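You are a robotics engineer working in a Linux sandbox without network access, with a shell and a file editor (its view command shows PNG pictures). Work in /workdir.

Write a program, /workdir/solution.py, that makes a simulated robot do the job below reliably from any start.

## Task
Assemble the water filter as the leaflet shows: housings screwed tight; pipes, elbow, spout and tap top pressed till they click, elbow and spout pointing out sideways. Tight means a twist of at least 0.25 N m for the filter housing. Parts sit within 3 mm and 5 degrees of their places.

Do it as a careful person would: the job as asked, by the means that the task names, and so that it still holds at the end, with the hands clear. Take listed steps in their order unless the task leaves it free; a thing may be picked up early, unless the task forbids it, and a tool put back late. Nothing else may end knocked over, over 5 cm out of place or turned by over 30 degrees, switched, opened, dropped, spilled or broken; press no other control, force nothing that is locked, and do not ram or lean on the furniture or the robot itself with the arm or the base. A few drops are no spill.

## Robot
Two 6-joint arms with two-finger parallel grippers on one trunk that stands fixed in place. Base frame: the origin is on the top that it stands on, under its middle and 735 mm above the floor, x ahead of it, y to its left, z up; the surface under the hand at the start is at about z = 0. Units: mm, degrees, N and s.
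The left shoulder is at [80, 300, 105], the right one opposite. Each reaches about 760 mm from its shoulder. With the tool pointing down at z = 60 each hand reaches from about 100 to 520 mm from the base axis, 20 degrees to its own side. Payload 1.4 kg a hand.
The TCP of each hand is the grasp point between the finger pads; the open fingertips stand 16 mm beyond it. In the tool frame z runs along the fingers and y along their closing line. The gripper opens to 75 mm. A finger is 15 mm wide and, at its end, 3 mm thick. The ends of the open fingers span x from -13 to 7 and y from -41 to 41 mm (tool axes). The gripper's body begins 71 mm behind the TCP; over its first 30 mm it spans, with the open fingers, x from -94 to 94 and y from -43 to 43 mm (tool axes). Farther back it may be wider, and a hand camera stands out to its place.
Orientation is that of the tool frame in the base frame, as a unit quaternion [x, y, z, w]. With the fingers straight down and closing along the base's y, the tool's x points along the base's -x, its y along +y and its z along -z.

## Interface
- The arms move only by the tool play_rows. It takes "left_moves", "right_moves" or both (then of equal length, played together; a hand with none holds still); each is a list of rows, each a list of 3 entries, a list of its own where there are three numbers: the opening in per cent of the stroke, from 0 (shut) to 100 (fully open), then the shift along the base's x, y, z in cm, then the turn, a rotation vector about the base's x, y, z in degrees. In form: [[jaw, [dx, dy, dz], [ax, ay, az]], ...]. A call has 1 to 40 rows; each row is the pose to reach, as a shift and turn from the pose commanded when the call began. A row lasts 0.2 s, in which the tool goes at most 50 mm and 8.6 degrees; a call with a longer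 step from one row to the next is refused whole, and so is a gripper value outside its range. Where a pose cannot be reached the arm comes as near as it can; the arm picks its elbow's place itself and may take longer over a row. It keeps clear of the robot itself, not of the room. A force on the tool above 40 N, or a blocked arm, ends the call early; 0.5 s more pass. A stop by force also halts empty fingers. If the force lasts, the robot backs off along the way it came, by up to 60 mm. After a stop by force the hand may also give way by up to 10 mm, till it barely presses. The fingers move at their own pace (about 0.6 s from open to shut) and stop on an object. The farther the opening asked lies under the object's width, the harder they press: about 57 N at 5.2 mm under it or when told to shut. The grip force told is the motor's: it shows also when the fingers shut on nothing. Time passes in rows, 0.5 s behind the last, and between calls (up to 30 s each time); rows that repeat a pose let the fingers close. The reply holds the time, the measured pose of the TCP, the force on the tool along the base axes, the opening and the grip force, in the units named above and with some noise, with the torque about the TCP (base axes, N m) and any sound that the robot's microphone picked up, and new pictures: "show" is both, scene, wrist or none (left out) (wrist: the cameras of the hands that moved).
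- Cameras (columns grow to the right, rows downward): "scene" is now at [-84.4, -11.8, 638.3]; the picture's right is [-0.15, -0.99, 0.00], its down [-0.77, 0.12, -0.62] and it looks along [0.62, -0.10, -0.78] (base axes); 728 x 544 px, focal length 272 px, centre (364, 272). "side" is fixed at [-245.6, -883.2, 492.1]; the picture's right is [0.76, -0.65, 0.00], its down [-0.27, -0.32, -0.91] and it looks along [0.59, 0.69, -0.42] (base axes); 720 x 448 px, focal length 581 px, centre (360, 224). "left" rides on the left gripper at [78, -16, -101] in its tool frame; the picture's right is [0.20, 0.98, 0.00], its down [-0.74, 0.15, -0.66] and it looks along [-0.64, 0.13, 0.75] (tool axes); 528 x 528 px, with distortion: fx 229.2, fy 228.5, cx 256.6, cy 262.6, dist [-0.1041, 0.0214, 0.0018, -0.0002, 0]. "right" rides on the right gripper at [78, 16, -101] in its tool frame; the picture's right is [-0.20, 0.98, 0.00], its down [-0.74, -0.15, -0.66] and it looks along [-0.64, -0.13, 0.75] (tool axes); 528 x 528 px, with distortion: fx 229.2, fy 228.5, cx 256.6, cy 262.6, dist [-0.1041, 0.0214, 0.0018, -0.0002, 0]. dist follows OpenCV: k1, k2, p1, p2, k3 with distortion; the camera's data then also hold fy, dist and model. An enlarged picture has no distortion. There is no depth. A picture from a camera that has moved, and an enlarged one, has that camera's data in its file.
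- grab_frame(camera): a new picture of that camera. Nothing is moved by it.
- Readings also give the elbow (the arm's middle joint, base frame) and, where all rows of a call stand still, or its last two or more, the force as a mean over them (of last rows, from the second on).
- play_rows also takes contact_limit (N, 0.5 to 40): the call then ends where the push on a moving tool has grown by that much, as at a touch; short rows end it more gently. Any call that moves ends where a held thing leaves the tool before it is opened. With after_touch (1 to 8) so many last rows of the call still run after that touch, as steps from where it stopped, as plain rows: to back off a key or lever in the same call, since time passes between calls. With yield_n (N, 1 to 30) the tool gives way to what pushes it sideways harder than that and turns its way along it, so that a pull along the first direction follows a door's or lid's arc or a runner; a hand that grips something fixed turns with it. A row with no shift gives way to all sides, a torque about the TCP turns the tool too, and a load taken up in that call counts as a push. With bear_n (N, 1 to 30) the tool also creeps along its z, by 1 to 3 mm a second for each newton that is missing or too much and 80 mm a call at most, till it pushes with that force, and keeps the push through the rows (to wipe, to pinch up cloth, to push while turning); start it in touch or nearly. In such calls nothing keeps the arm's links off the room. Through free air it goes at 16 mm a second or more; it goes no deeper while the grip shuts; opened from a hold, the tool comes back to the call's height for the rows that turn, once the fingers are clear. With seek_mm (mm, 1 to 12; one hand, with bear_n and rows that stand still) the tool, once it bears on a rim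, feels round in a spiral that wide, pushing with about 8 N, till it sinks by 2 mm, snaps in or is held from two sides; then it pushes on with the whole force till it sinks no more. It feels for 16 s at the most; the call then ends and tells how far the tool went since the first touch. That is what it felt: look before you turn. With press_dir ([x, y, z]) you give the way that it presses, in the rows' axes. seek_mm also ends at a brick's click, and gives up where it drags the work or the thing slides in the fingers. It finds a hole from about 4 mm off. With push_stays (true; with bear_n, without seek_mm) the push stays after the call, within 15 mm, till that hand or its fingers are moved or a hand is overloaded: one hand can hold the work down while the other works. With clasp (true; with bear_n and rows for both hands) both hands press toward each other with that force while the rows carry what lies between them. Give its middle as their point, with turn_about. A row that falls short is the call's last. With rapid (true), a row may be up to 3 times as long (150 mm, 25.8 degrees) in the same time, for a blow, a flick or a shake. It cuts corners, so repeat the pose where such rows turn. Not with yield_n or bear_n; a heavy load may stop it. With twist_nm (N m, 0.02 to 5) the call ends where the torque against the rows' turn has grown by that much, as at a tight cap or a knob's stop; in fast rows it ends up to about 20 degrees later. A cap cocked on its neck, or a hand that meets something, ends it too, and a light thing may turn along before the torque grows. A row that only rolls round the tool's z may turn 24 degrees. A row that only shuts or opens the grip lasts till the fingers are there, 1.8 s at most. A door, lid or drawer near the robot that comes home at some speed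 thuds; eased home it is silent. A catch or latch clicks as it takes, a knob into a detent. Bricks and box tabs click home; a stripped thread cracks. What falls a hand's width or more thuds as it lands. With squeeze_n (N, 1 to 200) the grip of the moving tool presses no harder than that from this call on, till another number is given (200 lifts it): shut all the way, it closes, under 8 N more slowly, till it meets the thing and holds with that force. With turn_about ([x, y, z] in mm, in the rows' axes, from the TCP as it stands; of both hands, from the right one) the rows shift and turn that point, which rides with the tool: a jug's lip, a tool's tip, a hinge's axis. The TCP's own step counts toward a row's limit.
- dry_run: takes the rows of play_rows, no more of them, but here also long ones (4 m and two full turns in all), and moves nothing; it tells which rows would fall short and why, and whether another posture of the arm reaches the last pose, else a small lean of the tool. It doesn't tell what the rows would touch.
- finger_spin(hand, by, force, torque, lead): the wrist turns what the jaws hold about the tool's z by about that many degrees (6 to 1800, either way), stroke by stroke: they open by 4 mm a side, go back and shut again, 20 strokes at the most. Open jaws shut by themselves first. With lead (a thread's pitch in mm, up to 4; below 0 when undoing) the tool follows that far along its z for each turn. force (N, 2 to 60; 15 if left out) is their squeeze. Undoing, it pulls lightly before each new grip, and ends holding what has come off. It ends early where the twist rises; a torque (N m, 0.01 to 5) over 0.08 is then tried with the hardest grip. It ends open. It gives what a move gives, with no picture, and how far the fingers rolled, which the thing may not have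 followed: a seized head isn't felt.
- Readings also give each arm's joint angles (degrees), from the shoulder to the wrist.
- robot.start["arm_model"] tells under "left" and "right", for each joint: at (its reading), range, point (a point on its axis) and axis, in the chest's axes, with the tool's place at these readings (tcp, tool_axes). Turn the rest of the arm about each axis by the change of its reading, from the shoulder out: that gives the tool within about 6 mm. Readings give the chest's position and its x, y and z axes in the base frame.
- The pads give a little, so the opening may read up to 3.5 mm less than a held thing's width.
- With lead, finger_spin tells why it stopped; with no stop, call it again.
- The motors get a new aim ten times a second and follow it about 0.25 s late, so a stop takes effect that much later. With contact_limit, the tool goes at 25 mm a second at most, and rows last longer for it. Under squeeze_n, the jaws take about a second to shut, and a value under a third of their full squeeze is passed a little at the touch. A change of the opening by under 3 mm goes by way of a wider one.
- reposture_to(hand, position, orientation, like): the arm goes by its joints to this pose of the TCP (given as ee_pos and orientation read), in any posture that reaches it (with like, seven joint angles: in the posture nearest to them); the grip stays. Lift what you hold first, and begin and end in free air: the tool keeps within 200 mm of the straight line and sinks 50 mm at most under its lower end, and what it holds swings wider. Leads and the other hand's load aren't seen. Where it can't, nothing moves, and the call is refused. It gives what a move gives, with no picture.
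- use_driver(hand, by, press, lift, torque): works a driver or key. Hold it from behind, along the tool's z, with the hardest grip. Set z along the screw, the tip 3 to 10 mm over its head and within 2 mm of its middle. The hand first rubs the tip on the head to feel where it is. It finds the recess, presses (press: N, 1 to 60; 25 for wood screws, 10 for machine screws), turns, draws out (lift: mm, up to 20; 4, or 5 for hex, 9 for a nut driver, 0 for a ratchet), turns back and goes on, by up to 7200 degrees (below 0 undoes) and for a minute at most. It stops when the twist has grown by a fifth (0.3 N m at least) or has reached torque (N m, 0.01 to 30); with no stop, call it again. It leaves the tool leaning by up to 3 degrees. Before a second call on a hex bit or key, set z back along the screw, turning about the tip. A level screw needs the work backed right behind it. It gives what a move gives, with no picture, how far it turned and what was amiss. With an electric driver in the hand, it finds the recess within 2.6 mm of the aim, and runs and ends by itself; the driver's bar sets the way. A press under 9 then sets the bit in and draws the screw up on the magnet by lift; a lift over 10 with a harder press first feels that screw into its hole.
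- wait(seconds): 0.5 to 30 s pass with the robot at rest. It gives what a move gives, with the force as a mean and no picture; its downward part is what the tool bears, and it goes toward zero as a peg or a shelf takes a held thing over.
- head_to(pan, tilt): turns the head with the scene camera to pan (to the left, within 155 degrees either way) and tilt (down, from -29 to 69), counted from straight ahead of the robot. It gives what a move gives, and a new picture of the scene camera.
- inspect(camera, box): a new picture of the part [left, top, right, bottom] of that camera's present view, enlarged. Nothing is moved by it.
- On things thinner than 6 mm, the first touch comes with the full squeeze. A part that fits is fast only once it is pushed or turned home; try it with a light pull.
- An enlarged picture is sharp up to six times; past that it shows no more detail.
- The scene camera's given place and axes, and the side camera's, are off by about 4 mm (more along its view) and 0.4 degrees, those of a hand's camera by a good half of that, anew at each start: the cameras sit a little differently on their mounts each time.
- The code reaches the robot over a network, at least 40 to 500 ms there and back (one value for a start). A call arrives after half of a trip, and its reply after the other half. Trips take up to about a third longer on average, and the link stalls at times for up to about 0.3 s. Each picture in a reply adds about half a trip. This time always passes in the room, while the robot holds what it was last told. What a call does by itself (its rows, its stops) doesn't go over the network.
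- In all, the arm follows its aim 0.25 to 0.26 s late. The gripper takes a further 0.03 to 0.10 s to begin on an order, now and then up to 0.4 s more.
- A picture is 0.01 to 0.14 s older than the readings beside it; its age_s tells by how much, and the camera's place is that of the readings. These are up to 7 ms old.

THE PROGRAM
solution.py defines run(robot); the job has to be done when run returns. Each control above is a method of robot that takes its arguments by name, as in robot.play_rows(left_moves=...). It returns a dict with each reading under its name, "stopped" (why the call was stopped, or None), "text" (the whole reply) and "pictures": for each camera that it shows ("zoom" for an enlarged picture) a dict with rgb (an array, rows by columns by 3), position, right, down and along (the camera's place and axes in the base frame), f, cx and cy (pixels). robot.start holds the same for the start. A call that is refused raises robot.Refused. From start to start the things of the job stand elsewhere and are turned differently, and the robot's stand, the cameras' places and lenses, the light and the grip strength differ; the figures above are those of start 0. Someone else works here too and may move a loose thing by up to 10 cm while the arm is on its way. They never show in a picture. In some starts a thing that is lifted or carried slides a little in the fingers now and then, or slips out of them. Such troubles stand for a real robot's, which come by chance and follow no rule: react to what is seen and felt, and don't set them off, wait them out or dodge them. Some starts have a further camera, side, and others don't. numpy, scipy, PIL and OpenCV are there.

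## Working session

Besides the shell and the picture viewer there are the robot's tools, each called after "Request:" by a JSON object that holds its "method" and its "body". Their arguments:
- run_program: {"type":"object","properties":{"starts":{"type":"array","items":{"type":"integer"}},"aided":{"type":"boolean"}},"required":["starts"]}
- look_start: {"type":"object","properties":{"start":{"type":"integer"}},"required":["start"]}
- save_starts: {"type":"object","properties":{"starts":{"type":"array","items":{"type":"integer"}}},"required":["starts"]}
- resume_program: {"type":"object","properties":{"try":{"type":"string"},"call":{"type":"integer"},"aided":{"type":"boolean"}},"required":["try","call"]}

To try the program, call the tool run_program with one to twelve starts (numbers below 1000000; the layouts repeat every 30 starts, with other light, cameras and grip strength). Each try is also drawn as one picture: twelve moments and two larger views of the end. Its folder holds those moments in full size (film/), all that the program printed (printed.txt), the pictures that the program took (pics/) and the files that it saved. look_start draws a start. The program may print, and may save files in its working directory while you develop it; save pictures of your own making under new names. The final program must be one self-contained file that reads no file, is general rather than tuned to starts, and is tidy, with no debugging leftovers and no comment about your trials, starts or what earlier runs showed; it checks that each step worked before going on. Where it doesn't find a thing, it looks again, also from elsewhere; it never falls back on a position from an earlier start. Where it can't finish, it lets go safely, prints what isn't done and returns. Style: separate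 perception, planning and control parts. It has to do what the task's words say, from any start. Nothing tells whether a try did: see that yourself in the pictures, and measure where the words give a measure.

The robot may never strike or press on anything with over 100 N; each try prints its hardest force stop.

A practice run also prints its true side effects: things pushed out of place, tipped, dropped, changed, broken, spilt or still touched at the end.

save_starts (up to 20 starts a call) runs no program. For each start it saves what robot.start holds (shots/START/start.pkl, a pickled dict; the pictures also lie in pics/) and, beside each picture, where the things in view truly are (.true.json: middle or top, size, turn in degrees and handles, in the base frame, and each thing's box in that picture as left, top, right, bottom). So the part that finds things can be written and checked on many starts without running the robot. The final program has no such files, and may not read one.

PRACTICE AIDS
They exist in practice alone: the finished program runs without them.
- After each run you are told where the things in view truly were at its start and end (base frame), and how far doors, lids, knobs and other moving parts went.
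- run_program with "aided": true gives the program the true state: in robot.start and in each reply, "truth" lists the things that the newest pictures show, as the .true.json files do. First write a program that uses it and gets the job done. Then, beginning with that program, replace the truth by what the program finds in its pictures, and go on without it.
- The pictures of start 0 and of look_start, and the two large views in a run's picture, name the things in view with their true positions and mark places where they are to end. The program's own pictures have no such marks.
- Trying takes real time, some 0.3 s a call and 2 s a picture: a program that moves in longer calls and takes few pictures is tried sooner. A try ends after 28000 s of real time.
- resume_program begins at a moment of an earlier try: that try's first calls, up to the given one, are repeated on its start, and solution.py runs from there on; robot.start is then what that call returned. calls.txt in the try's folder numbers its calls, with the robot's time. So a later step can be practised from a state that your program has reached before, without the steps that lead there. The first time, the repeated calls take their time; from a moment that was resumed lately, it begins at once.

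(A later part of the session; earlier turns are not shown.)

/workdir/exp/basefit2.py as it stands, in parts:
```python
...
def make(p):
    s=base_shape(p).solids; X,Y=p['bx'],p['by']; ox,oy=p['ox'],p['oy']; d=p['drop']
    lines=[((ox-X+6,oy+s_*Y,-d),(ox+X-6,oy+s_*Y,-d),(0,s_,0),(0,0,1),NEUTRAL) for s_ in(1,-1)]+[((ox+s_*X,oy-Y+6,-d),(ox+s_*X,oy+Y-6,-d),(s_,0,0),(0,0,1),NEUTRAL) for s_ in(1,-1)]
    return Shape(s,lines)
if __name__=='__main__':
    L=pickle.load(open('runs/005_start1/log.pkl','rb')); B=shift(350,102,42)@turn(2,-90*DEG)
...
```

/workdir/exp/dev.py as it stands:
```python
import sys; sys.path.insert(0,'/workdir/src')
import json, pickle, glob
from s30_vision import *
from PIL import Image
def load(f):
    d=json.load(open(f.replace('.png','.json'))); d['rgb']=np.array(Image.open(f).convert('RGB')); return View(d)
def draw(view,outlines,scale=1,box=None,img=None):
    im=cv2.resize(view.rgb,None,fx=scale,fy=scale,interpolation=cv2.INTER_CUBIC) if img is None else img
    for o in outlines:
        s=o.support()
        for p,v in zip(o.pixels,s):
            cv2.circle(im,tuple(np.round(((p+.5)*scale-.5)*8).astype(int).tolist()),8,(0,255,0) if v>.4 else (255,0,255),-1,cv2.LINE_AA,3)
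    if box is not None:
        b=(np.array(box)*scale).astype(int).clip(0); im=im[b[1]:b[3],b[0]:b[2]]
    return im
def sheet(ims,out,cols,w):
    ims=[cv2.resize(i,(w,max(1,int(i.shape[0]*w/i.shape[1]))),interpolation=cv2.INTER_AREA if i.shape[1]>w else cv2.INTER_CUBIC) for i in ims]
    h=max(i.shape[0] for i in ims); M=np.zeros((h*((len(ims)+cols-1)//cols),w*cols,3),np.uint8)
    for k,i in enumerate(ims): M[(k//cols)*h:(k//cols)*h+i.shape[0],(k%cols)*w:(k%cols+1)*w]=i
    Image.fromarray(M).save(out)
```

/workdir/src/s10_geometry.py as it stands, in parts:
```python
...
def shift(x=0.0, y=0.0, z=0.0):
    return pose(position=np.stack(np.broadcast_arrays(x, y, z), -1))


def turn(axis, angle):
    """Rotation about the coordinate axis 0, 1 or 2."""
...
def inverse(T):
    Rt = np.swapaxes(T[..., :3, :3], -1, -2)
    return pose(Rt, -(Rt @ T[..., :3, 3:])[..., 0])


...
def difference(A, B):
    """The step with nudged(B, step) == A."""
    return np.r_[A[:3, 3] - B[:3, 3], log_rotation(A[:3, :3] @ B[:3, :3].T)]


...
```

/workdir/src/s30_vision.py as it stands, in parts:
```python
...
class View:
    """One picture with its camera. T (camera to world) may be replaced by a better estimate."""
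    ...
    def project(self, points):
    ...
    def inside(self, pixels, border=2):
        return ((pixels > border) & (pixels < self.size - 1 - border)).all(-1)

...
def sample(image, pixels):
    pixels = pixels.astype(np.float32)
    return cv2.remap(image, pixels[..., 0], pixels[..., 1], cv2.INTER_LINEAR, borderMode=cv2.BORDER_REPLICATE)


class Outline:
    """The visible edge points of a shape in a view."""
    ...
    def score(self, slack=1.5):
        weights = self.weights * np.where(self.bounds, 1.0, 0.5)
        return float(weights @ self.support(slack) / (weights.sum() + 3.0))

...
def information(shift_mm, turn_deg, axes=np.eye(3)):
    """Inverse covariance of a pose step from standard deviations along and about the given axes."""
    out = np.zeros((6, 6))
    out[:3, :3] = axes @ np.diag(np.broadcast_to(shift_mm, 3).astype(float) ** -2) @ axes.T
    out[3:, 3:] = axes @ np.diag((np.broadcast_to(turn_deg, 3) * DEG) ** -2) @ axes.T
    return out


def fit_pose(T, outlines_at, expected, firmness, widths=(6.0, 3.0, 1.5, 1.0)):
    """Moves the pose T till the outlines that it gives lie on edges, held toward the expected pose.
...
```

Request:
{"method": "run_program", "body": {"starts": [0,1,2,3,4,5,6,7,8,9]}}

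```text
start 0: the program ran to its end; ended at 17 s after 19 calls; force stops 0; side effects: none; picture: runs/008_start0/film.png
truly, at the start (base frame, mm): filter base middle [315.0, -148.0, 41.0], turned 166.0 degrees; red seal ring middle [270.0, -323.0, 23.0], turned -90.0 degrees; white sediment cartridge middle [452.0, 213.0, 62.0], turned 124.0 degrees; grey top guide middle [196.0, 301.0, 11.0], turned -64.0 degrees; red seal ring middle [270.0, -408.0, 23.0], turned -90.0 degrees; black carbon cartridge middle [175.0, 109.0, 50.0], turned -141.0 degrees; grey top guide middle [228.0, 382.0, 12.0], turned -88.0 degrees; red seal ring middle [270.0, -493.0, 23.0], turned -90.0 degrees; orange resin cartridge middle [164.0, 183.0, 18.0], turned -91.0 degrees; grey top guide middle [412.0, 109.0, 24.0], turned -165.0 degrees; chrome trim ring middle [311.0, -578.0, 6.0], turned -103.0 degrees; filter housing middle [310.0, 79.0, 72.0], turned -174.0 degrees; filter housing middle [176.0, 16.0, 60.0], turned 172.0 degrees; filter housing middle [412.0, 396.0, 60.0], turned 68.0 degrees; blue link pipe middle [175.0, -310.0, 18.0], turned -145.0 degrees; blue link pipe middle [175.0, -418.0, 18.0], turned 58.0 degrees
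truly, at the end (base frame, mm): filter base middle [315.0, -148.0, 41.0], turned 166.0 degrees; red seal ring middle [270.0, -323.0, 23.0], turned -90.0 degrees; white sediment cartridge middle [452.0, 213.0, 62.0], turned 124.0 degrees; grey top guide middle [196.0, 301.0, 11.0], turned -64.0 degrees; red seal ring middle [270.0, -408.0, 23.0], turned -90.0 degrees; black carbon cartridge middle [175.0, 109.0, 50.0], turned -141.0 degrees; grey top guide middle [228.0, 382.0, 12.0], turned -88.0 degrees; red seal ring middle [270.0, -493.0, 23.0], turned -90.0 degrees; orange resin cartridge middle [164.0, 183.0, 18.0], turned -91.0 degrees; grey top guide middle [412.0, 109.0, 24.0], turned -165.0 degrees; chrome trim ring middle [311.0, -578.0, 6.0], turned -103.0 degrees; filter housing middle [310.0, 79.0, 72.0], turned -174.0 degrees; filter housing middle [176.0, 16.0, 60.0], turned 172.0 degrees; filter housing middle [412.0, 396.0, 60.0], turned 68.0 degrees; blue link pipe middle [175.0, -310.0, 18.0], turned -145.0 degrees; blue link pipe middle [175.0, -418.0, 18.0], turned 58.0 degrees

start 1: the program crashed; ended at 116 s after 55 calls; force stops 0; side effects: none; picture: runs/008_start1/film.png
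truly, at the start (base frame, mm): filter base middle [350.0, 102.0, 43.0], turned -90.0 degrees; red seal ring middle [270.0, -123.0, 23.0], turned -90.0 degrees; white sediment cartridge middle [231.0, 523.0, 62.0], turned 135.0 degrees; grey top guide middle [222.0, 321.0, 24.0], turned 90.0 degrees; red seal ring middle [270.0, -208.0, 23.0], turned -90.0 degrees; black carbon cartridge middle [524.0, 209.0, 62.0], turned -4.0 degrees; grey top guide middle [176.0, 217.0, 12.0], turned 104.0 degrees; red seal ring middle [270.0, -293.0, 23.0], turned -90.0 degrees; orange resin cartridge middle [196.0, 439.0, 50.0], turned -143.0 degrees; grey top guide middle [397.0, 493.0, 24.0], turned 118.0 degrees; chrome trim ring middle [481.0, 28.0, 18.0], turned 151.0 degrees; filter housing middle [407.0, 591.0, 60.0], turned 45.0 degrees; filter housing middle [505.0, 515.0, 72.0], turned -100.0 degrees; filter housing middle [513.0, 278.0, 72.0], turned -77.0 degrees; blue link pipe middle [191.0, 171.0, 18.0], turned -131.0 degrees; blue link pipe middle [332.0, -150.0, 24.0], turned 17.0 degrees
truly, at the end (base frame, mm): filter base middle [350.0, 102.0, 43.0], turned -90.0 degrees; red seal ring middle [270.0, -123.0, 23.0], turned -90.0 degrees; white sediment cartridge middle [231.0, 523.0, 62.0], turned 135.0 degrees; grey top guide middle [222.0, 321.0, 24.0], turned 90.0 degrees; red seal ring middle [270.0, -208.0, 23.0], turned -90.0 degrees; black carbon cartridge middle [524.0, 209.0, 62.0], turned -4.0 degrees; grey top guide middle [176.0, 217.0, 12.0], turned 104.0 degrees; red seal ring middle [270.0, -293.0, 23.0], turned -90.0 degrees; orange resin cartridge middle [196.0, 439.0, 50.0], turned -143.0 degrees; grey top guide middle [397.0, 493.0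, 24.0], turned 118.0 degrees; chrome trim ring middle [481.0, 28.0, 18.0], turned 151.0 degrees; filter housing middle [407.0, 591.0, 60.0], turned 45.0 degrees; filter housing middle [505.0, 515.0, 72.0], turned -100.0 degrees; filter housing middle [513.0, 278.0, 72.0], turned -77.0 degrees; blue link pipe middle [191.0, 171.0, 18.0], turned -131.0 degrees; blue link pipe middle [332.0, -150.0, 24.0], turned 17.0 degrees
Traceback (most recent call last):
  File "solution.py", line 30, in run
    if mode=='dith': play([qg+s*W*k for k in (0,2.4,2.4,-2,-2,1.65,1.65,-1.4,-1.4,1.2,1.2,-1,-1,.8,-.4,0)])
                     ~~~~^^^^^^^^^^^^^^^^^^^^^^^^^^^^^^^^^^^^^^^^^^^^^^^^^^^^^^^^^^^^^^^^^^^^^^^^^^^^^^^^^^
  File "solution.py", line 24, in play
    ps=[forward(h,q) for q in qs]; a.r=robot.play_rows(right_moves=rows_for(a.cmd,ps,100)); a.cmd=ps[-1]
                                       ~~~~~~~~~~~~~~~^^^^^^^^^^^^^^^^^^^^^^^^^^^^^^^^^^^^
Refused: row 1 steps farther than a row can; nothing moved

start 2: the program crashed; ended at 120 s after 55 calls; force stops 0; side effects: none; picture: runs/008_start2/film.png
truly, at the start (base frame, mm): filter base middle [350.0, 102.0, 43.0], turned -90.0 degrees; red seal ring middle [270.0, -123.0, 23.0], turned -90.0 degrees; white sediment cartridge middle [541.0, 506.0, 62.0], turned -109.0 degrees; grey top guide middle [338.0, 464.0, 24.0], turned 71.0 degrees; red seal ring middle [270.0, -208.0, 23.0], turned -90.0 degrees; black carbon cartridge middle [228.0, 129.0, 62.0], turned -123.0 degrees; grey top guide middle [226.0, 213.0, 24.0], turned -158.0 degrees; red seal ring middle [270.0, -293.0, 23.0], turned -90.0 degrees; orange resin cartridge middle [152.0, 415.0, 18.0], turned 90.0 degrees; grey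 top guide middle [443.0, 593.0, 12.0], turned -28.0 degrees; chrome trim ring middle [464.0, -305.0, 18.0], turned -170.0 degrees; filter housing middle [188.0, 339.0, 60.0], turned -23.0 degrees; filter housing middle [537.0, 195.0, 72.0], turned 128.0 degrees; filter housing middle [535.0, 423.0, 72.0], turned -173.0 degrees; blue link pipe middle [188.0, -150.0, 18.0], turned 125.0 degrees; blue link pipe middle [434.0, -239.0, 30.0], turned 7.0 degrees
truly, at the end (base frame, mm): filter base middle [350.0, 102.0, 43.0], turned -90.0 degrees; red seal ring middle [270.0, -123.0, 23.0], turned -90.0 degrees; white sediment cartridge middle [541.0, 506.0, 62.0], turned -109.0 degrees; grey top guide middle [338.0, 464.0, 24.0], turned 71.0 degrees; red seal ring middle [270.0, -208.0, 23.0], turned -90.0 degrees; black carbon cartridge middle [228.0, 129.0, 62.0], turned -123.0 degrees; grey top guide middle [226.0, 213.0, 24.0], turned -158.0 degrees; red seal ring middle [270.0, -293.0, 23.0], turned -90.0 degrees; orange resin cartridge middle [152.0, 415.0, 18.0], turned 90.0 degrees; grey top guide middle [443.0, 593.0, 12.0], turned -28.0 degrees; chrome trim ring middle [464.0, -305.0, 18.0], turned -170.0 degrees; filter housing middle [188.0, 339.0, 60.0], turned -23.0 degrees; filter housing middle [537.0, 195.0, 72.0], turned 128.0 degrees; filter housing middle [535.0, 423.0, 72.0], turned -173.0 degrees; blue link pipe middle [188.0, -150.0, 18.0], turned 125.0 degrees; blue link pipe middle [434.0, -239.0, 30.0], turned 7.0 degrees
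Traceback (most recent call last):
  File "solution.py", line 30, in run
    if mode=='dith': play([qg+s*W*k for k in (0,2.4,2.4,-2,-2,1.65,1.65,-1.4,-1.4,1.2,1.2,-1,-1,.8,-.4,0)])
                     ~~~~^^^^^^^^^^^^^^^^^^^^^^^^^^^^^^^^^^^^^^^^^^^^^^^^^^^^^^^^^^^^^^^^^^^^^^^^^^^^^^^^^^
  File "solution.py", line 24, in play
    ps=[forward(h,q) for q in qs]; a.r=robot.play_rows(right_moves=rows_for(a.cmd,ps,100)); a.cmd=ps[-1]
                                       ~~~~~~~~~~~~~~~^^^^^^^^^^^^^^^^^^^^^^^^^^^^^^^^^^^^
Refused: row 1 steps farther than a row can; nothing moved

start 3: the program ran to its end; ended at 24 s after 19 calls; force stops 0; side effects: none; picture: runs/008_start3/film.png
truly, at the start (base frame, mm): filter base middle [310.0, -137.0, 41.0], turned 1.0 degrees; red seal ring middle [270.0, -423.0, 23.0], turned -90.0 degrees; white sediment cartridge middle [160.0, 201.0, 18.0], turned 90.0 degrees; grey top guide middle [325.0, 35.0, 24.0], turned -100.0 degrees; red seal ring middle [270.0, -508.0, 23.0], turned -90.0 degrees; black carbon cartridge middle [528.0, -136.0, 62.0], turned 138.0 degrees; grey top guide middle [196.0, 107.0, 12.0], turned -89.0 degrees; red seal ring middle [270.0, -593.0, 23.0], turned -90.0 degrees; orange resin cartridge middle [399.0, -9.0, 62.0], turned 124.0 degrees; grey top guide middle [544.0, -46.0, 24.0], turned -46.0 degrees; chrome trim ring middle [387.0, -416.0, 18.0], turned -109.0 degrees; filter housing middle [525.0, 115.0, 72.0], turned -33.0 degrees; filter housing middle [178.0, 9.0, 60.0], turned 113.0 degrees; filter housing middle [400.0, 295.0, 60.0], turned -78.0 degrees; blue link pipe middle [376.0, -491.0, 30.0], turned 107.0 degrees; blue link pipe middle [189.0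, -308.0, 18.0], turned 136.0 degrees
truly, at the end (base frame, mm): filter base middle [310.0, -137.0, 41.0], turned 1.0 degrees; red seal ring middle [270.0, -423.0, 23.0], turned -90.0 degrees; white sediment cartridge middle [160.0, 201.0, 18.0], turned 90.0 degrees; grey top guide middle [325.0, 35.0, 24.0], turned -100.0 degrees; red seal ring middle [270.0, -508.0, 23.0], turned -90.0 degrees; black carbon cartridge middle [528.0, -136.0, 62.0], turned 138.0 degrees; grey top guide middle [196.0, 107.0, 12.0], turned -89.0 degrees; red seal ring middle [270.0, -593.0, 23.0], turned -90.0 degrees; orange resin cartridge middle [399.0, -9.0, 62.0], turned 124.0 degrees; grey top guide middle [544.0, -46.0, 24.0], turned -46.0 degrees; chrome trim ring middle [387.0, -416.0, 18.0], turned -109.0 degrees; filter housing middle [525.0, 115.0, 72.0], turned -33.0 degrees; filter housing middle [178.0, 9.0, 60.0], turned 113.0 degrees; filter housing middle [400.0, 295.0, 60.0], turned -78.0 degrees; blue link pipe middle [376.0, -491.0, 30.0], turned 107.0 degrees; blue link pipe middle [189.0, -308.0, 18.0], turned 136.0 degrees

start 4: the program ran to its end; ended at 25 s after 19 calls; force stops 0; side effects: none; picture: runs/008_start4/film.png
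truly, at the start (base frame, mm): filter base middle [350.0, -98.0, 43.0], turned -90.0 degrees; red seal ring middle [270.0, -323.0, 23.0], turned -90.0 degrees; white sediment cartridge middle [191.0, 316.0, 50.0], turned 174.0 degrees; grey top guide middle [329.0, 369.0, 11.0], turned 21.0 degrees; red seal ring middle [270.0, -408.0, 23.0], turned -90.0 degrees; black carbon cartridge middle [470.0, -172.0, 62.0], turned -138.0 degrees; grey top guide middle [167.0, 94.0, 12.0], turned 3.0 degrees; red seal ring middle [270.0, -499.0, 37.0], turned -91.0 degrees; orange resin cartridge middle [151.0, 171.0, 18.0], turned -88.0 degrees; grey top guide middle [254.0, 325.0, 23.0], turned -126.0 degrees; chrome trim ring middle [371.0, -554.0, 16.0], turned 102.0 degrees; filter housing middle [504.0, 271.0, 72.0], turned -167.0 degrees; filter housing middle [512.0, 22.0, 72.0], turned 51.0 degrees; filter housing middle [436.0, 169.0, 72.0], turned -54.0 degrees; blue link pipe middle [494.0, -524.0, 30.0], turned -72.0 degrees; blue link pipe middle [267.0, -588.0, 18.0], turned 170.0 degrees
truly, at the end (base frame, mm): filter base middle [350.0, -98.0, 43.0], turned -90.0 degrees; red seal ring middle [270.0, -323.0, 23.0], turned -90.0 degrees; white sediment cartridge middle [191.0, 316.0, 50.0], turned 174.0 degrees; grey top guide middle [329.0, 369.0, 11.0], turned 21.0 degrees; red seal ring middle [270.0, -408.0, 23.0], turned -90.0 degrees; black carbon cartridge middle [470.0, -172.0, 62.0], turned -138.0 degrees; grey top guide middle [167.0, 94.0, 12.0], turned 3.0 degrees; red seal ring middle [270.0, -499.0, 37.0], turned -91.0 degrees; orange resin cartridge middle [151.0, 171.0, 18.0], turned -88.0 degrees; grey top guide middle [254.0, 325.0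, 23.0], turned -126.0 degrees; chrome trim ring middle [371.0, -554.0, 16.0], turned 102.0 degrees; filter housing middle [504.0, 271.0, 72.0], turned -167.0 degrees; filter housing middle [512.0, 22.0, 72.0], turned 51.0 degrees; filter housing middle [436.0, 169.0, 72.0], turned -54.0 degrees; blue link pipe middle [494.0, -524.0, 30.0], turned -72.0 degrees; blue link pipe middle [267.0, -588.0, 18.0], turned 170.0 degrees

start 5: the program ran to its end; ended at 19 s after 19 calls; force stops 0; side effects: none; picture: runs/008_start5/film.png
truly, at the start (base frame, mm): filter base middle [350.0, 202.0, 43.0], turned -90.0 degrees; red seal ring middle [270.0, -23.0, 23.0], turned -90.0 degrees; white sediment cartridge middle [502.0, 588.0, 62.0], turned -48.0 degrees; grey top guide middle [214.0, 663.0, 12.0], turned 91.0 degrees; red seal ring middle [270.0, -108.0, 23.0], turned -90.0 degrees; black carbon cartridge middle [358.0, 674.0, 50.0], turned -24.0 degrees; grey top guide middle [505.0, 479.0, 24.0], turned -40.0 degrees; red seal ring middle [270.0, -193.0, 23.0], turned -90.0 degrees; orange resin cartridge middle [383.0, 547.0, 62.0], turned 93.0 degrees; grey top guide middle [187.0, 298.0, 12.0], turned -92.0 degrees; chrome trim ring middle [380.0, -284.0, 6.0], turned 45.0 degrees; filter housing middle [473.0, 314.0, 72.0], turned -59.0 degrees; filter housing middle [140.0, 561.0, 28.0], turned 92.0 degrees; filter housing middle [431.0, 632.0, 72.0], turned -94.0 degrees; blue link pipe middle [460.0, 85.0, 30.0], turned -14.0 degrees; blue link pipe middle [174.0, 45.0, 18.0], turned 105.0 degrees
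truly, at the end (base frame, mm): filter base middle [350.0, 202.0, 43.0], turned -90.0 degrees; red seal ring middle [270.0, -23.0, 23.0], turned -90.0 degrees; white sediment cartridge middle [502.0, 588.0, 62.0], turned -48.0 degrees; grey top guide middle [214.0, 663.0, 12.0], turned 91.0 degrees; red seal ring middle [270.0, -108.0, 23.0], turned -90.0 degrees; black carbon cartridge middle [358.0, 674.0, 50.0], turned -24.0 degrees; grey top guide middle [505.0, 479.0, 24.0], turned -40.0 degrees; red seal ring middle [270.0, -193.0, 23.0], turned -90.0 degrees; orange resin cartridge middle [383.0, 547.0, 62.0], turned 93.0 degrees; grey top guide middle [187.0, 298.0, 12.0], turned -92.0 degrees; chrome trim ring middle [380.0, -284.0, 6.0], turned 45.0 degrees; filter housing middle [473.0, 314.0, 72.0], turned -59.0 degrees; filter housing middle [140.0, 561.0, 28.0], turned 92.0 degrees; filter housing middle [431.0, 632.0, 72.0], turned -94.0 degrees; blue link pipe middle [460.0, 85.0, 30.0], turned -14.0 degrees; blue link pipe middle [174.0, 45.0, 18.0], turned 105.0 degrees

start 6: the program ran to its end; ended at 20 s after 19 calls; force stops 0; side effects: none; picture: runs/008_start6/film.png
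truly, at the start (base frame, mm): filter base middle [265.0, -55.0, 41.0], turned 166.0 degrees; red seal ring middle [220.0, -273.0, 23.0], turned -90.0 degrees; white sediment cartridge middle [136.0, 204.0, 50.0], turned -120.0 degrees; grey top guide middle [328.0, 293.0, 24.0], turned -139.0 degrees; red seal ring middle [220.0, -358.0, 23.0], turned -90.0 degrees; black carbon cartridge middle [479.0, 264.0, 62.0], turned 99.0 degrees; grey top guide middle [251.0, 138.0, 24.0], turned -158.0 degrees; red seal ring middle [220.0, -443.0, 23.0], turned -90.0 degrees; orange resin cartridge middle [352.0, 89.0, 62.0], turned 155.0 degrees; grey top guide middle [129.0, 362.0, 12.0], turned -78.0 degrees; chrome trim ring middle [395.0, -383.0, 18.0], turned -90.0 degrees; filter housing middle [378.0, 461.0, 28.0], turned 180.0 degrees; filter housing middle [208.0, 481.0, 28.0], turned 1.0 degrees; filter housing middle [356.0, 190.0, 72.0], turned -7.0 degrees; blue link pipe middle [305.0, -283.0, 30.0], turned -90.0 degrees; blue link pipe middle [323.0, -442.0, 30.0], turned -66.0 degrees
truly, at the end (base frame, mm): filter base middle [265.0, -55.0, 41.0], turned 166.0 degrees; red seal ring middle [220.0, -273.0, 23.0], turned -90.0 degrees; white sediment cartridge middle [136.0, 204.0, 50.0], turned -120.0 degrees; grey top guide middle [328.0, 293.0, 24.0], turned -139.0 degrees; red seal ring middle [220.0, -358.0, 23.0], turned -90.0 degrees; black carbon cartridge middle [479.0, 264.0, 62.0], turned 99.0 degrees; grey top guide middle [251.0, 138.0, 24.0], turned -158.0 degrees; red seal ring middle [220.0, -443.0, 23.0], turned -90.0 degrees; orange resin cartridge middle [352.0, 89.0, 62.0], turned 155.0 degrees; grey top guide middle [129.0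, 362.0, 12.0], turned -78.0 degrees; chrome trim ring middle [395.0, -383.0, 18.0], turned -90.0 degrees; filter housing middle [378.0, 461.0, 28.0], turned 180.0 degrees; filter housing middle [208.0, 481.0, 28.0], turned 1.0 degrees; filter housing middle [356.0, 190.0, 72.0], turned -7.0 degrees; blue link pipe middle [305.0, -283.0, 30.0], turned -90.0 degrees; blue link pipe middle [323.0, -442.0, 30.0], turned -66.0 degrees

start 7: the program crashed; ended at 118 s after 55 calls; force stops 0; side effects: none; picture: runs/008_start7/film.png
truly, at the start (base frame, mm): filter base middle [276.0, 14.0, 40.0], turned 2.0 degrees; red seal ring middle [270.0, -123.0, 23.0], turned -90.0 degrees; white sediment cartridge middle [151.0, 129.0, 18.0], turned -87.0 degrees; grey top guide middle [194.0, 358.0, 12.0], turned -119.0 degrees; red seal ring middle [270.0, -208.0, 23.0], turned -90.0 degrees; black carbon cartridge middle [289.0, 127.0, 62.0], turned -55.0 degrees; grey top guide middle [416.0, 388.0, 24.0], turned 60.0 degrees; red seal ring middle [270.0, -293.0, 23.0], turned -90.0 degrees; orange resin cartridge middle [514.0, 507.0, 62.0], turned -2.0 degrees; grey top guide middle [542.0, 383.0, 24.0], turned 26.0 degrees; chrome trim ring middle [150.0, -362.0, 6.0], turned 24.0 degrees; filter housing middle [411.0, 541.0, 72.0], turned 14.0 degrees; filter housing middle [425.0, 311.0, 72.0], turned 168.0 degrees; filter housing middle [285.0, 586.0, 60.0], turned -55.0 degrees; blue link pipe middle [427.0, -318.0, 30.0], turned 170.0 degrees; blue link pipe middle [498.0, -109.0, 30.0], turned 80.0 degrees
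truly, at the end (base frame, mm): filter base middle [276.0, 14.0, 40.0], turned 2.0 degrees; red seal ring middle [270.0, -123.0, 23.0], turned -90.0 degrees; white sediment cartridge middle [151.0, 129.0, 18.0], turned -87.0 degrees; grey top guide middle [194.0, 358.0, 12.0], turned -119.0 degrees; red seal ring middle [270.0, -208.0, 23.0], turned -90.0 degrees; black carbon cartridge middle [289.0, 127.0, 62.0], turned -55.0 degrees; grey top guide middle [416.0, 388.0, 24.0], turned 60.0 degrees; red seal ring middle [270.0, -293.0, 23.0], turned -90.0 degrees; orange resin cartridge middle [514.0, 507.0, 62.0], turned -2.0 degrees; grey top guide middle [542.0, 383.0, 24.0], turned 26.0 degrees; chrome trim ring middle [150.0, -362.0, 6.0], turned 24.0 degrees; filter housing middle [411.0, 541.0, 72.0], turned 14.0 degrees; filter housing middle [425.0, 311.0, 72.0], turned 168.0 degrees; filter housing middle [285.0, 586.0, 60.0], turned -55.0 degrees; blue link pipe middle [427.0, -318.0, 30.0], turned 170.0 degrees; blue link pipe middle [498.0, -109.0, 30.0], turned 80.0 degrees
Traceback (most recent call last):
  File "solution.py", line 30, in run
    if mode=='dith': play([qg+s*W*k for k in (0,2.4,2.4,-2,-2,1.65,1.65,-1.4,-1.4,1.2,1.2,-1,-1,.8,-.4,0)])
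                     ~~~~^^^^^^^^^^^^^^^^^^^^^^^^^^^^^^^^^^^^^^^^^^^^^^^^^^^^^^^^^^^^^^^^^^^^^^^^^^^^^^^^^^
  File "solution.py", line 24, in play
    ps=[forward(h,q) for q in qs]; a.r=robot.play_rows(right_moves=rows_for(a.cmd,ps,100)); a.cmd=ps[-1]
                                       ~~~~~~~~~~~~~~~^^^^^^^^^^^^^^^^^^^^^^^^^^^^^^^^^^^^
Refused: row 1 steps farther than a row can; nothing moved

start 8: the program ran to its end; ended at 21 s after 19 calls; force stops 0; side effects: none; picture: runs/008_start8/film.png
truly, at the start (base frame, mm): filter base middle [350.0, 2.0, 43.0], turned -90.0 degrees; red seal ring middle [270.0, -223.0, 23.0], turned -90.0 degrees; white sediment cartridge middle [252.0, 423.0, 62.0], turned 150.0 degrees; grey top guide middle [418.0, 472.0, 12.0], turned -35.0 degrees; red seal ring middle [270.0, -308.0, 23.0], turned -90.0 degrees; black carbon cartridge middle [477.0, 56.0, 62.0], turned -91.0 degrees; grey top guide middle [536.0, 374.0, 24.0], turned 32.0 degrees; red seal ring middle [270.0, -393.0, 23.0], turned -90.0 degrees; orange resin cartridge middle [224.0, 251.0, 62.0], turned 149.0 degrees; grey top guide middle [512.0, 471.0, 16.0], turned -1.0 degrees; chrome trim ring middle [163.0, -174.0, 6.0], turned 2.0 degrees; filter housing middle [346.0, 342.0, 72.0], turned -121.0 degrees; filter housing middle [514.0, 282.0, 72.0], turned -118.0 degrees; filter housing middle [483.0, 153.0, 72.0], turned 179.0 degrees; blue link pipe middle [197.0, -413.0, 18.0], turned -62.0 degrees; blue link pipe middle [477.0, -67.0, 30.0], turned 11.0 degrees
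truly, at the end (base frame, mm): filter base middle [350.0, 2.0, 43.0], turned -90.0 degrees; red seal ring middle [270.0, -223.0, 23.0], turned -90.0 degrees; white sediment cartridge middle [252.0, 423.0, 62.0], turned 150.0 degrees; grey top guide middle [418.0, 472.0, 12.0], turned -35.0 degrees; red seal ring middle [270.0, -308.0, 23.0], turned -90.0 degrees; black carbon cartridge middle [477.0, 56.0, 62.0], turned -91.0 degrees; grey top guide middle [536.0, 374.0, 24.0], turned 32.0 degrees; red seal ring middle [270.0, -393.0, 23.0], turned -90.0 degrees; orange resin cartridge middle [224.0, 251.0, 62.0], turned 149.0 degrees; grey top guide middle [512.0, 471.0, 16.0], turned -1.0 degrees; chrome trim ring middle [163.0, -174.0, 6.0], turned 2.0 degrees; filter housing middle [346.0, 342.0, 72.0], turned -121.0 degrees; filter housing middle [514.0, 282.0, 72.0], turned -118.0 degrees; filter housing middle [483.0, 153.0, 72.0], turned 179.0 degrees; blue link pipe middle [197.0, -413.0, 18.0], turned -62.0 degrees; blue link pipe middle [477.0, -67.0, 30.0], turned 11.0 degrees

start 9: the program ran to its end; ended at 31 s after 19 calls; force stops 0; side effects: none; picture: runs/008_start9/film.png
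truly, at the start (base frame, mm): filter base middle [245.0, -9.0, 40.0], turned -18.0 degrees; red seal ring middle [270.0, -223.0, 23.0], turned -90.0 degrees; white sediment cartridge middle [229.0, 145.0, 62.0], turned 65.0 degrees; grey top guide middle [532.0, 401.0, 24.0], turned 75.0 degrees; red seal ring middle [270.0, -308.0, 23.0], turned -90.0 degrees; black carbon cartridge middle [245.0, 481.0, 50.0], turned 107.0 degrees; grey top guide middle [475.0, 411.0, 24.0], turned -161.0 degrees; red seal ring middle [270.0, -393.0, 23.0], turned -90.0 degrees; orange resin cartridge middle [151.0, 376.0, 18.0], turned 91.0 degrees; grey top guide middle [232.0, 266.0, 24.0], turned -90.0 degrees; chrome trim ring middle [232.0, -461.0, 13.0], turned -73.0 degrees; filter housing middle [529.0, 279.0, 72.0], turned -91.0 degrees; filter housing middle [393.0, 482.0, 60.0], turned -17.0 degrees; filter housing middle [513.0, 167.0, 72.0], turned 179.0 degrees; blue link pipe middle [389.0, -328.0, 30.0], turned -74.0 degrees; blue link pipe middle [419.0, -496.0, 18.0], turned -28.0 degrees
truly, at the end (base frame, mm): filter base middle [245.0, -9.0, 40.0], turned -18.0 degrees; red seal ring middle [270.0, -223.0, 23.0], turned -90.0 degrees; white sediment cartridge middle [229.0, 145.0, 62.0], turned 65.0 degrees; grey top guide middle [532.0, 401.0, 24.0], turned 75.0 degrees; red seal ring middle [270.0, -308.0, 23.0], turned -90.0 degrees; black carbon cartridge middle [245.0, 481.0, 50.0], turned 107.0 degrees; grey top guide middle [475.0, 411.0, 24.0], turned -161.0 degrees; red seal ring middle [270.0, -393.0, 23.0], turned -90.0 degrees; orange resin cartridge middle [151.0, 376.0, 18.0], turned 91.0 degrees; grey top guide middle [232.0, 266.0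, 24.0], turned -90.0 degrees; chrome trim ring middle [232.0, -461.0, 13.0], turned -73.0 degrees; filter housing middle [529.0, 279.0, 72.0], turned -91.0 degrees; filter housing middle [393.0, 482.0, 60.0], turned -17.0 degrees; filter housing middle [513.0, 167.0, 72.0], turned 179.0 degrees; blue link pipe middle [389.0, -328.0, 30.0], turned -74.0 degrees; blue link pipe middle [419.0, -496.0, 18.0], turned -28.0 degrees
```

```bash
cd /workdir && cat runs/008_start1/out.txt | cut -c1-130; grep -h ramp8 runs/008_start7/out.txt | cut -c1-130; python - <<'E'
import sys; sys.path.insert(0,'exp')
from dev import *
L=pickle.load(open('runs/008_start4/log.pkl','rb'))
sheet([L['wide']['rgb']]+[t['rgb'] for t in L['tiles']],'v/a.png',3,560)
E
```

```text
105.0
[192.47635687 197.30996484] [368.49520784 334.3916323 ] (544, 728, 3) 1201.8
[265.27032496 163.4855994 ] [416.57704825 268.89916188] (544, 728, 3) 1459.1
[210.84433494 246.81026177] [415.71141196 414.55406078] (544, 728, 3) 980.0
[275.69658512 194.76543171] [438.97909477 312.56018756] (544, 728, 3) 1351.7
[279.38525825 278.28734532] [479.89139016 427.51971738] (544, 728, 3) 1101.6
[289.98041128 213.17082953] [445.15549388 314.59965311] (544, 728, 3) 1412.4
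[325.71362679 229.8417831 ] [524.20532236 391.15974114] (544, 728, 3) 1016.3
[291.3451328  184.64749419] [453.62831377 301.45198504] (544, 728, 3) 1360.1
ramp8 [ 0.15 -0.12  0.27  0.15 -0.16  0.23] [ 0.5 -1.6 -2.1] [3.1, 3.1, 2.0]
ramp8 [ 0.2   0.11  0.05 -0.24 -0.07  0.09] [ 0.3  2.  -0.1] [-2.7, -1.8, -3.0]
ramp8 [ 0.22 -0.02  0.46  0.08  0.07  0.11] [-0.5 -1.8 -2.7] [2.8, 2.3, 0.0]
ramp8 [ 0.06  0.12  0.2   0.15 -0.27  0.22] [-0.4  1.3  0.2] [-3.6, -2.3, -3.2]
ramp8 [ 0.12  0.03  0.48  0.19 -0.24  0.17] [-0.1 -1.9 -2.4] [3.7, 3.1, 2.5]
ramp8 [ 0.01 -0.03 -0.01  0.08 -0.29  0.2 ] [-0.9  0.7 -0. ] [-2.4, -2.7, -3.5]
ramp4 [ 0.19  0.03  0.24  0.02 -0.11  0.22] [ 0.2 -1.9 -1.3] [4.0, 3.8, 2.5]
ramp4 [ 0.21 -0.04 -0.06 -0.2  -0.03  0.15] [-0.3  1.7  0.2] [-5.4, -4.3, -3.9]
ramp4 [ 0.07  0.12  0.67  0.38 -0.16  0.08] [-0.5 -1.4 -2.6] [2.1, 2.2, 0.3]
ramp4 [ 0.24  0.    0.06 -0.06  0.16  0.17] [-0.3  1.3  0.4] [-3.7, -4.3, -3.7]
ramp4 [ 0.27 -0.01  0.65  0.44  0.04  0.35] [ 0.5 -2.  -3.2] [3.5, 2.7, 2.5]
ramp4 [ 0.28  0.15  0.17 -0.03  0.17  0.03] [0.1 1.7 0.1] [-2.7, -3.0, -1.9]
dith [ 0.18 -0.35 -0.29 -0.3   0.07  0.19] [ 0.7 -0.8 -0.9] [0.7, 0.1, 1.7]
dith [ 0.06  0.   -0.07 -0.1   0.04 -0.06] [ 0.   0.2 -0.3] [-1.0, -0.6, -0.1]
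dith [-0.06 -0.24  0.47  0.07 -0.09  0.03] [-1.2 -0.6 -4.1] [-3.6, -2.2, -2.6]
dith [ 0.08  0.19 -0.06 -0.11 -0.06  0.16] [-0.1  0.9 -1.4] [-5.0, -3.2, -3.8]
dith [ 0.1  -0.22 -0.23  0.05  0.25  0.01] [1.1 0.7 0. ] [-0.1, 0.1, 0.2]
dith [ 0.1   0.16 -0.48 -0.2   0.02  0.03] [-1.2  0.1 -3.4] [-2.1, -1.3, -1.6]
ramp8 [ 0.09 -0.68 -0.31 -0.36 -0.19 -0.13] [ 1.  -0.8 -4.2] [3.8, 5.8, 2.8]
ramp8 [ 0.15  0.18  0.4   0.07 -0.23  0.37] [-0.1  2.7  0.8] [-4.7, -5.4, -4.3]
ramp8 [ 0.22 -0.37  0.35  0.12  0.19  0.22] [ 0.8 -1.4 -5.3] [3.2, 5.1, 1.9]
ramp8 [ 0.24  0.02 -0.07 -0.34 -0.01  0.12] [-0.3  2.6  0.1] [-4.4, -5.1, -2.8]
ramp8 [ 0.21 -0.4   0.3   0.17  0.08  0.24] [ 0.8 -1.6 -5. ] [3.3, 3.5, 1.5]
ramp8 [ 0.07  0.19  0.41  0.17 -0.3   0.29] [0.  2.  0.5] [-7.0, -9.1, -6.4]
ramp4 [ 0.18 -0.36  0.31 -0.12  0.04 -0.12] [-0.  -1.9 -5.2] [7.9, 9.3, 2.9]
ramp4 [ 0.17 -0.35 -0.64 -0.49 -0.13 -0.08] [-1.5  1.  -0.3] [-3.7, -4.6, -3.5]
ramp4 [ 0.25 -0.01  0.9   0.34  0.08  0.32] [-0.3 -2.9 -5.3] [2.3, 2.8, -0.1]
ramp4 [ 0.01 -0.28 -0.04 -0.16 -0.46 -0.01] [-0.4  1.3  1.9] [-4.9, -4.4, -1.9]
ramp4 [ 0.14 -0.56 -0.01  0.08 -0.21  0.11] [ 1.5 -1.1 -4.3] [4.7, 4.9, 2.6]
ramp4 [0.35 0.14 0.3  0.2  0.17 0.19] [-1.1  2.6  0.5] [-4.7, -4.5, -2.9]
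dith [-0.06 -0.36  0.05  0.02  0.02 -0.23] [-0.1  0.8 -3.2] [4.4, 3.4, 1.6]
dith [-0.27  0.29 -0.01  0.08 -0.4  -0.25] [ 0.7 -1.2 -3. ] [-2.7, -2.1, -1.2]
dith [-0.17 -0.29 -0.18 -0.33  0.03 -0.19] [-1.   1.3 -1.9] [2.3, 0.7, 1.0]
ramp8 [ 0.25 -0.14  0.3  -0.11  0.08  0.24] [-0.5 -2.2 -2.8] [3.3, 2.3, 1.0]
ramp8 [ 0.28  0.13  0.26  0.04 -0.11  0.43] [-0.4  2.6  0.6] [-3.2, -2.5, -2.6]
ramp8 [ 0.34 -0.1   0.36 -0.05  0.18  0.32] [-0.3 -2.4 -2.8] [3.6, 2.5, 2.1]
ramp8 [ 0.22  0.03  0.28  0.11 -0.14  0.33] [-0.4  2.1  1.3] [-2.9, -1.9, -2.3]
ramp8 [ 0.09  0.01  0.41  0.01 -0.27  0.01] [-0.6 -1.9 -2.4] [3.4, 1.5, 1.1]
ramp8 [ 0.28 -0.    0.07 -0.13  0.08  0.1 ] [-0.2  1.8  0.6] [-3.7, -3.0, -3.3]
ramp8 [ 0.21 -0.38  0.41  0.06 -0.12  0.48] [ 0.6 -2.7 -5.6] [2.8, 4.5, 3.3]
ramp8 [ 0.11 -0.12 -0.33 -0.5   0.01 -0.01] [-0.1  1.2 -0.1] [-4.3, -4.5, -2.8]
ramp8 [ 0.38 -0.24  0.33 -0.04  0.2   0.37] [ 1.  -3.  -4.4] [0.9, 2.8, 0.7]
ramp8 [ 0.18  0.08  0.22  0.19 -0.04  0.39] [-0.7  1.8  0.4] [-4.2, -4.1, -2.8]
ramp8 [ 0.17 -0.49  0.26  0.04 -0.11  0.21] [ 0.7 -1.9 -5.6] [2.9, 4.7, 1.0]
ramp8 [ 0.11 -0.18 -0.08 -0.45 -0.41  0.  ] [-0.2  2.6  1.6] [-2.0, -4.6, -2.0]
```

View /workdir/v/a.png

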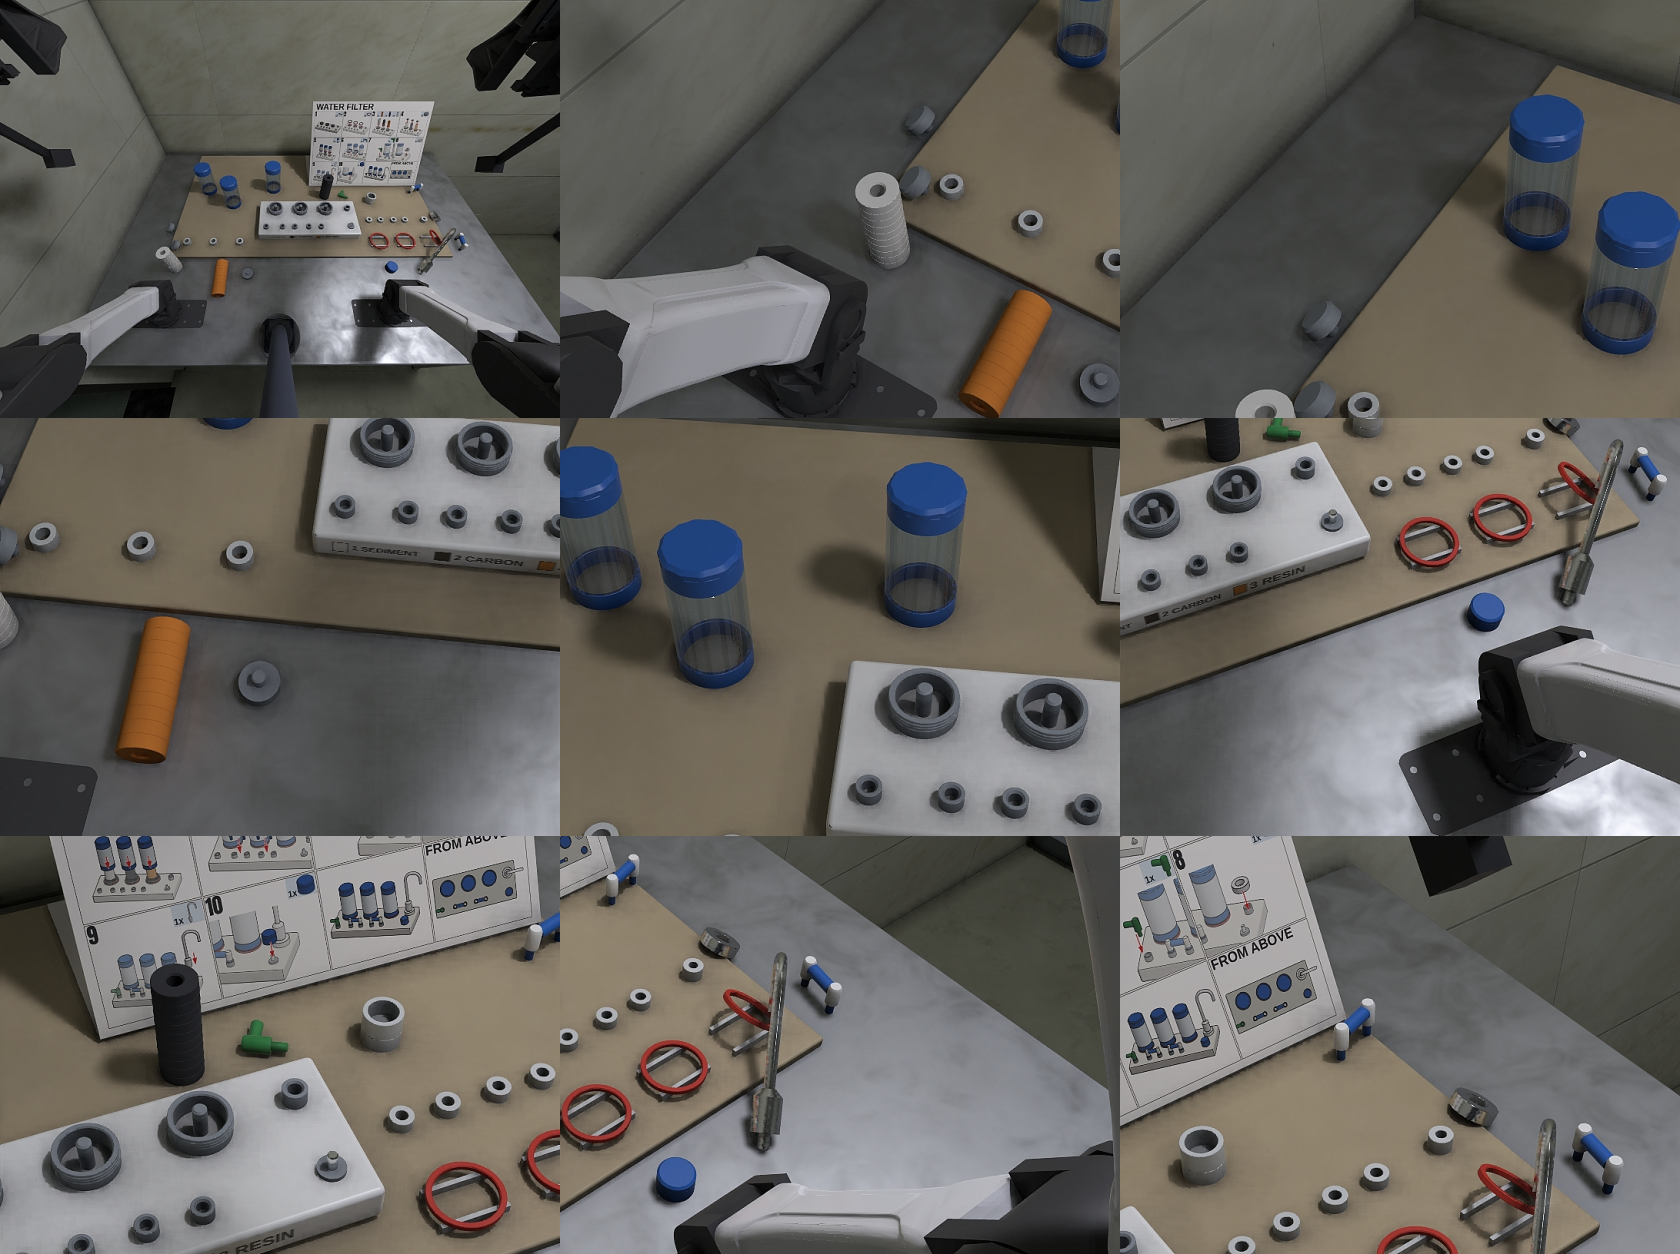

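```bash
cd /workdir && cat > exp/fix1.py <<'E'
from dev import *
from basefit2 import make
PB={'H': 30, 'ny': 27, 'nr': 23.75, 'ni': 19.4, 'nh': 16.9, 'pr': 5.42, 'ph': 24.1, 'sy': -44, 'sr': 8.43, 'si': 4.3, 'sh': 9.6, 'ex': -140, 'spx': 135, 'spy': 30, 'spr': 9.9, 'spi': 5.33, 'sph': 12.8, 'tx': 135, 'ty': -40, 'tr': 11, 'th': 3.5, 'tsr': 3.6, 'tsh': 16.4, 'n0': -110, 'n1': -25, 'n2': 60, 's0': -87.5, 's1': -47.5, 's2': -2.5, 's3': 37.5, 'ey': -44, 'bx': 164.7, 'by': 69.85, 'ox': 0, 'oy': 0, 'drop': 2.9}
BASE=make(PB)
def views(s,yb):
    L=pickle.load(open(f'runs/008_start{s}/log.pkl','rb')); V=[View(t) for t in L['tiles']]+[View(L['wide'])]
    B=shift(350,yb,48.7)@turn(2,-90*DEG)
    sub=V[2:6]
    T,_=fit_pose(B,lambda T:[Outline(v,BASE,T) for v in sub],B,information(10,1),(14,10,8,6,4,3,2,1.5))
    print(s,difference(T,B)[:3].round(1),(difference(T,B)[3:]/DEG).round(2),[round(Outline(v,BASE,T).score(),2) for v in sub])
    for v in V: v.T=B@inverse(T)@v.T
    return V
if __name__=='__main__':
    ims=[]
    for s,yb in ((5,202),(8,2)):
        V=views(s,yb); k=.8
        y,x=np.meshgrid(np.arange(640,-640,-k),np.arange(420,-170,-k)); P=np.stack([x+350,y+yb,x*0+12],-1); im=sample(V[-1].rgb,V[-1].project(P))
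        for v in V[:-1]:
            u=v.project(P); m=v.inside(u); im[m]=sample(v.rgb,u)[m]
        im=(255*(im/255.)**.7).astype(np.uint8)
        for g in range(-600,601,50): im[::8,int((640-g)/k)]=(255,255,0); cv2.putText(im,str(g),(int((640-g)/k),10),0,.35,(255,255,0))
        for g in range(-150,401,50): im[int((420-g)/k),::8]=(255,255,0); cv2.putText(im,str(g),(0,int((420-g)/k)),0,.35,(255,255,0))
        ims.append(im)
    sheet(ims,'v/a.png',1,1600)
E
python exp/fix1.py
```

```text
5 [ 2.2 -6.4 -1.1] [ 0.3  -1.29 -0.72] [0.68, 0.6, 0.61, 0.61]
8 [-2.6 -3.1 -5.9] [-1.04 -1.17 -1.  ] [0.57, 0.49, 0.75, 0.68]
```

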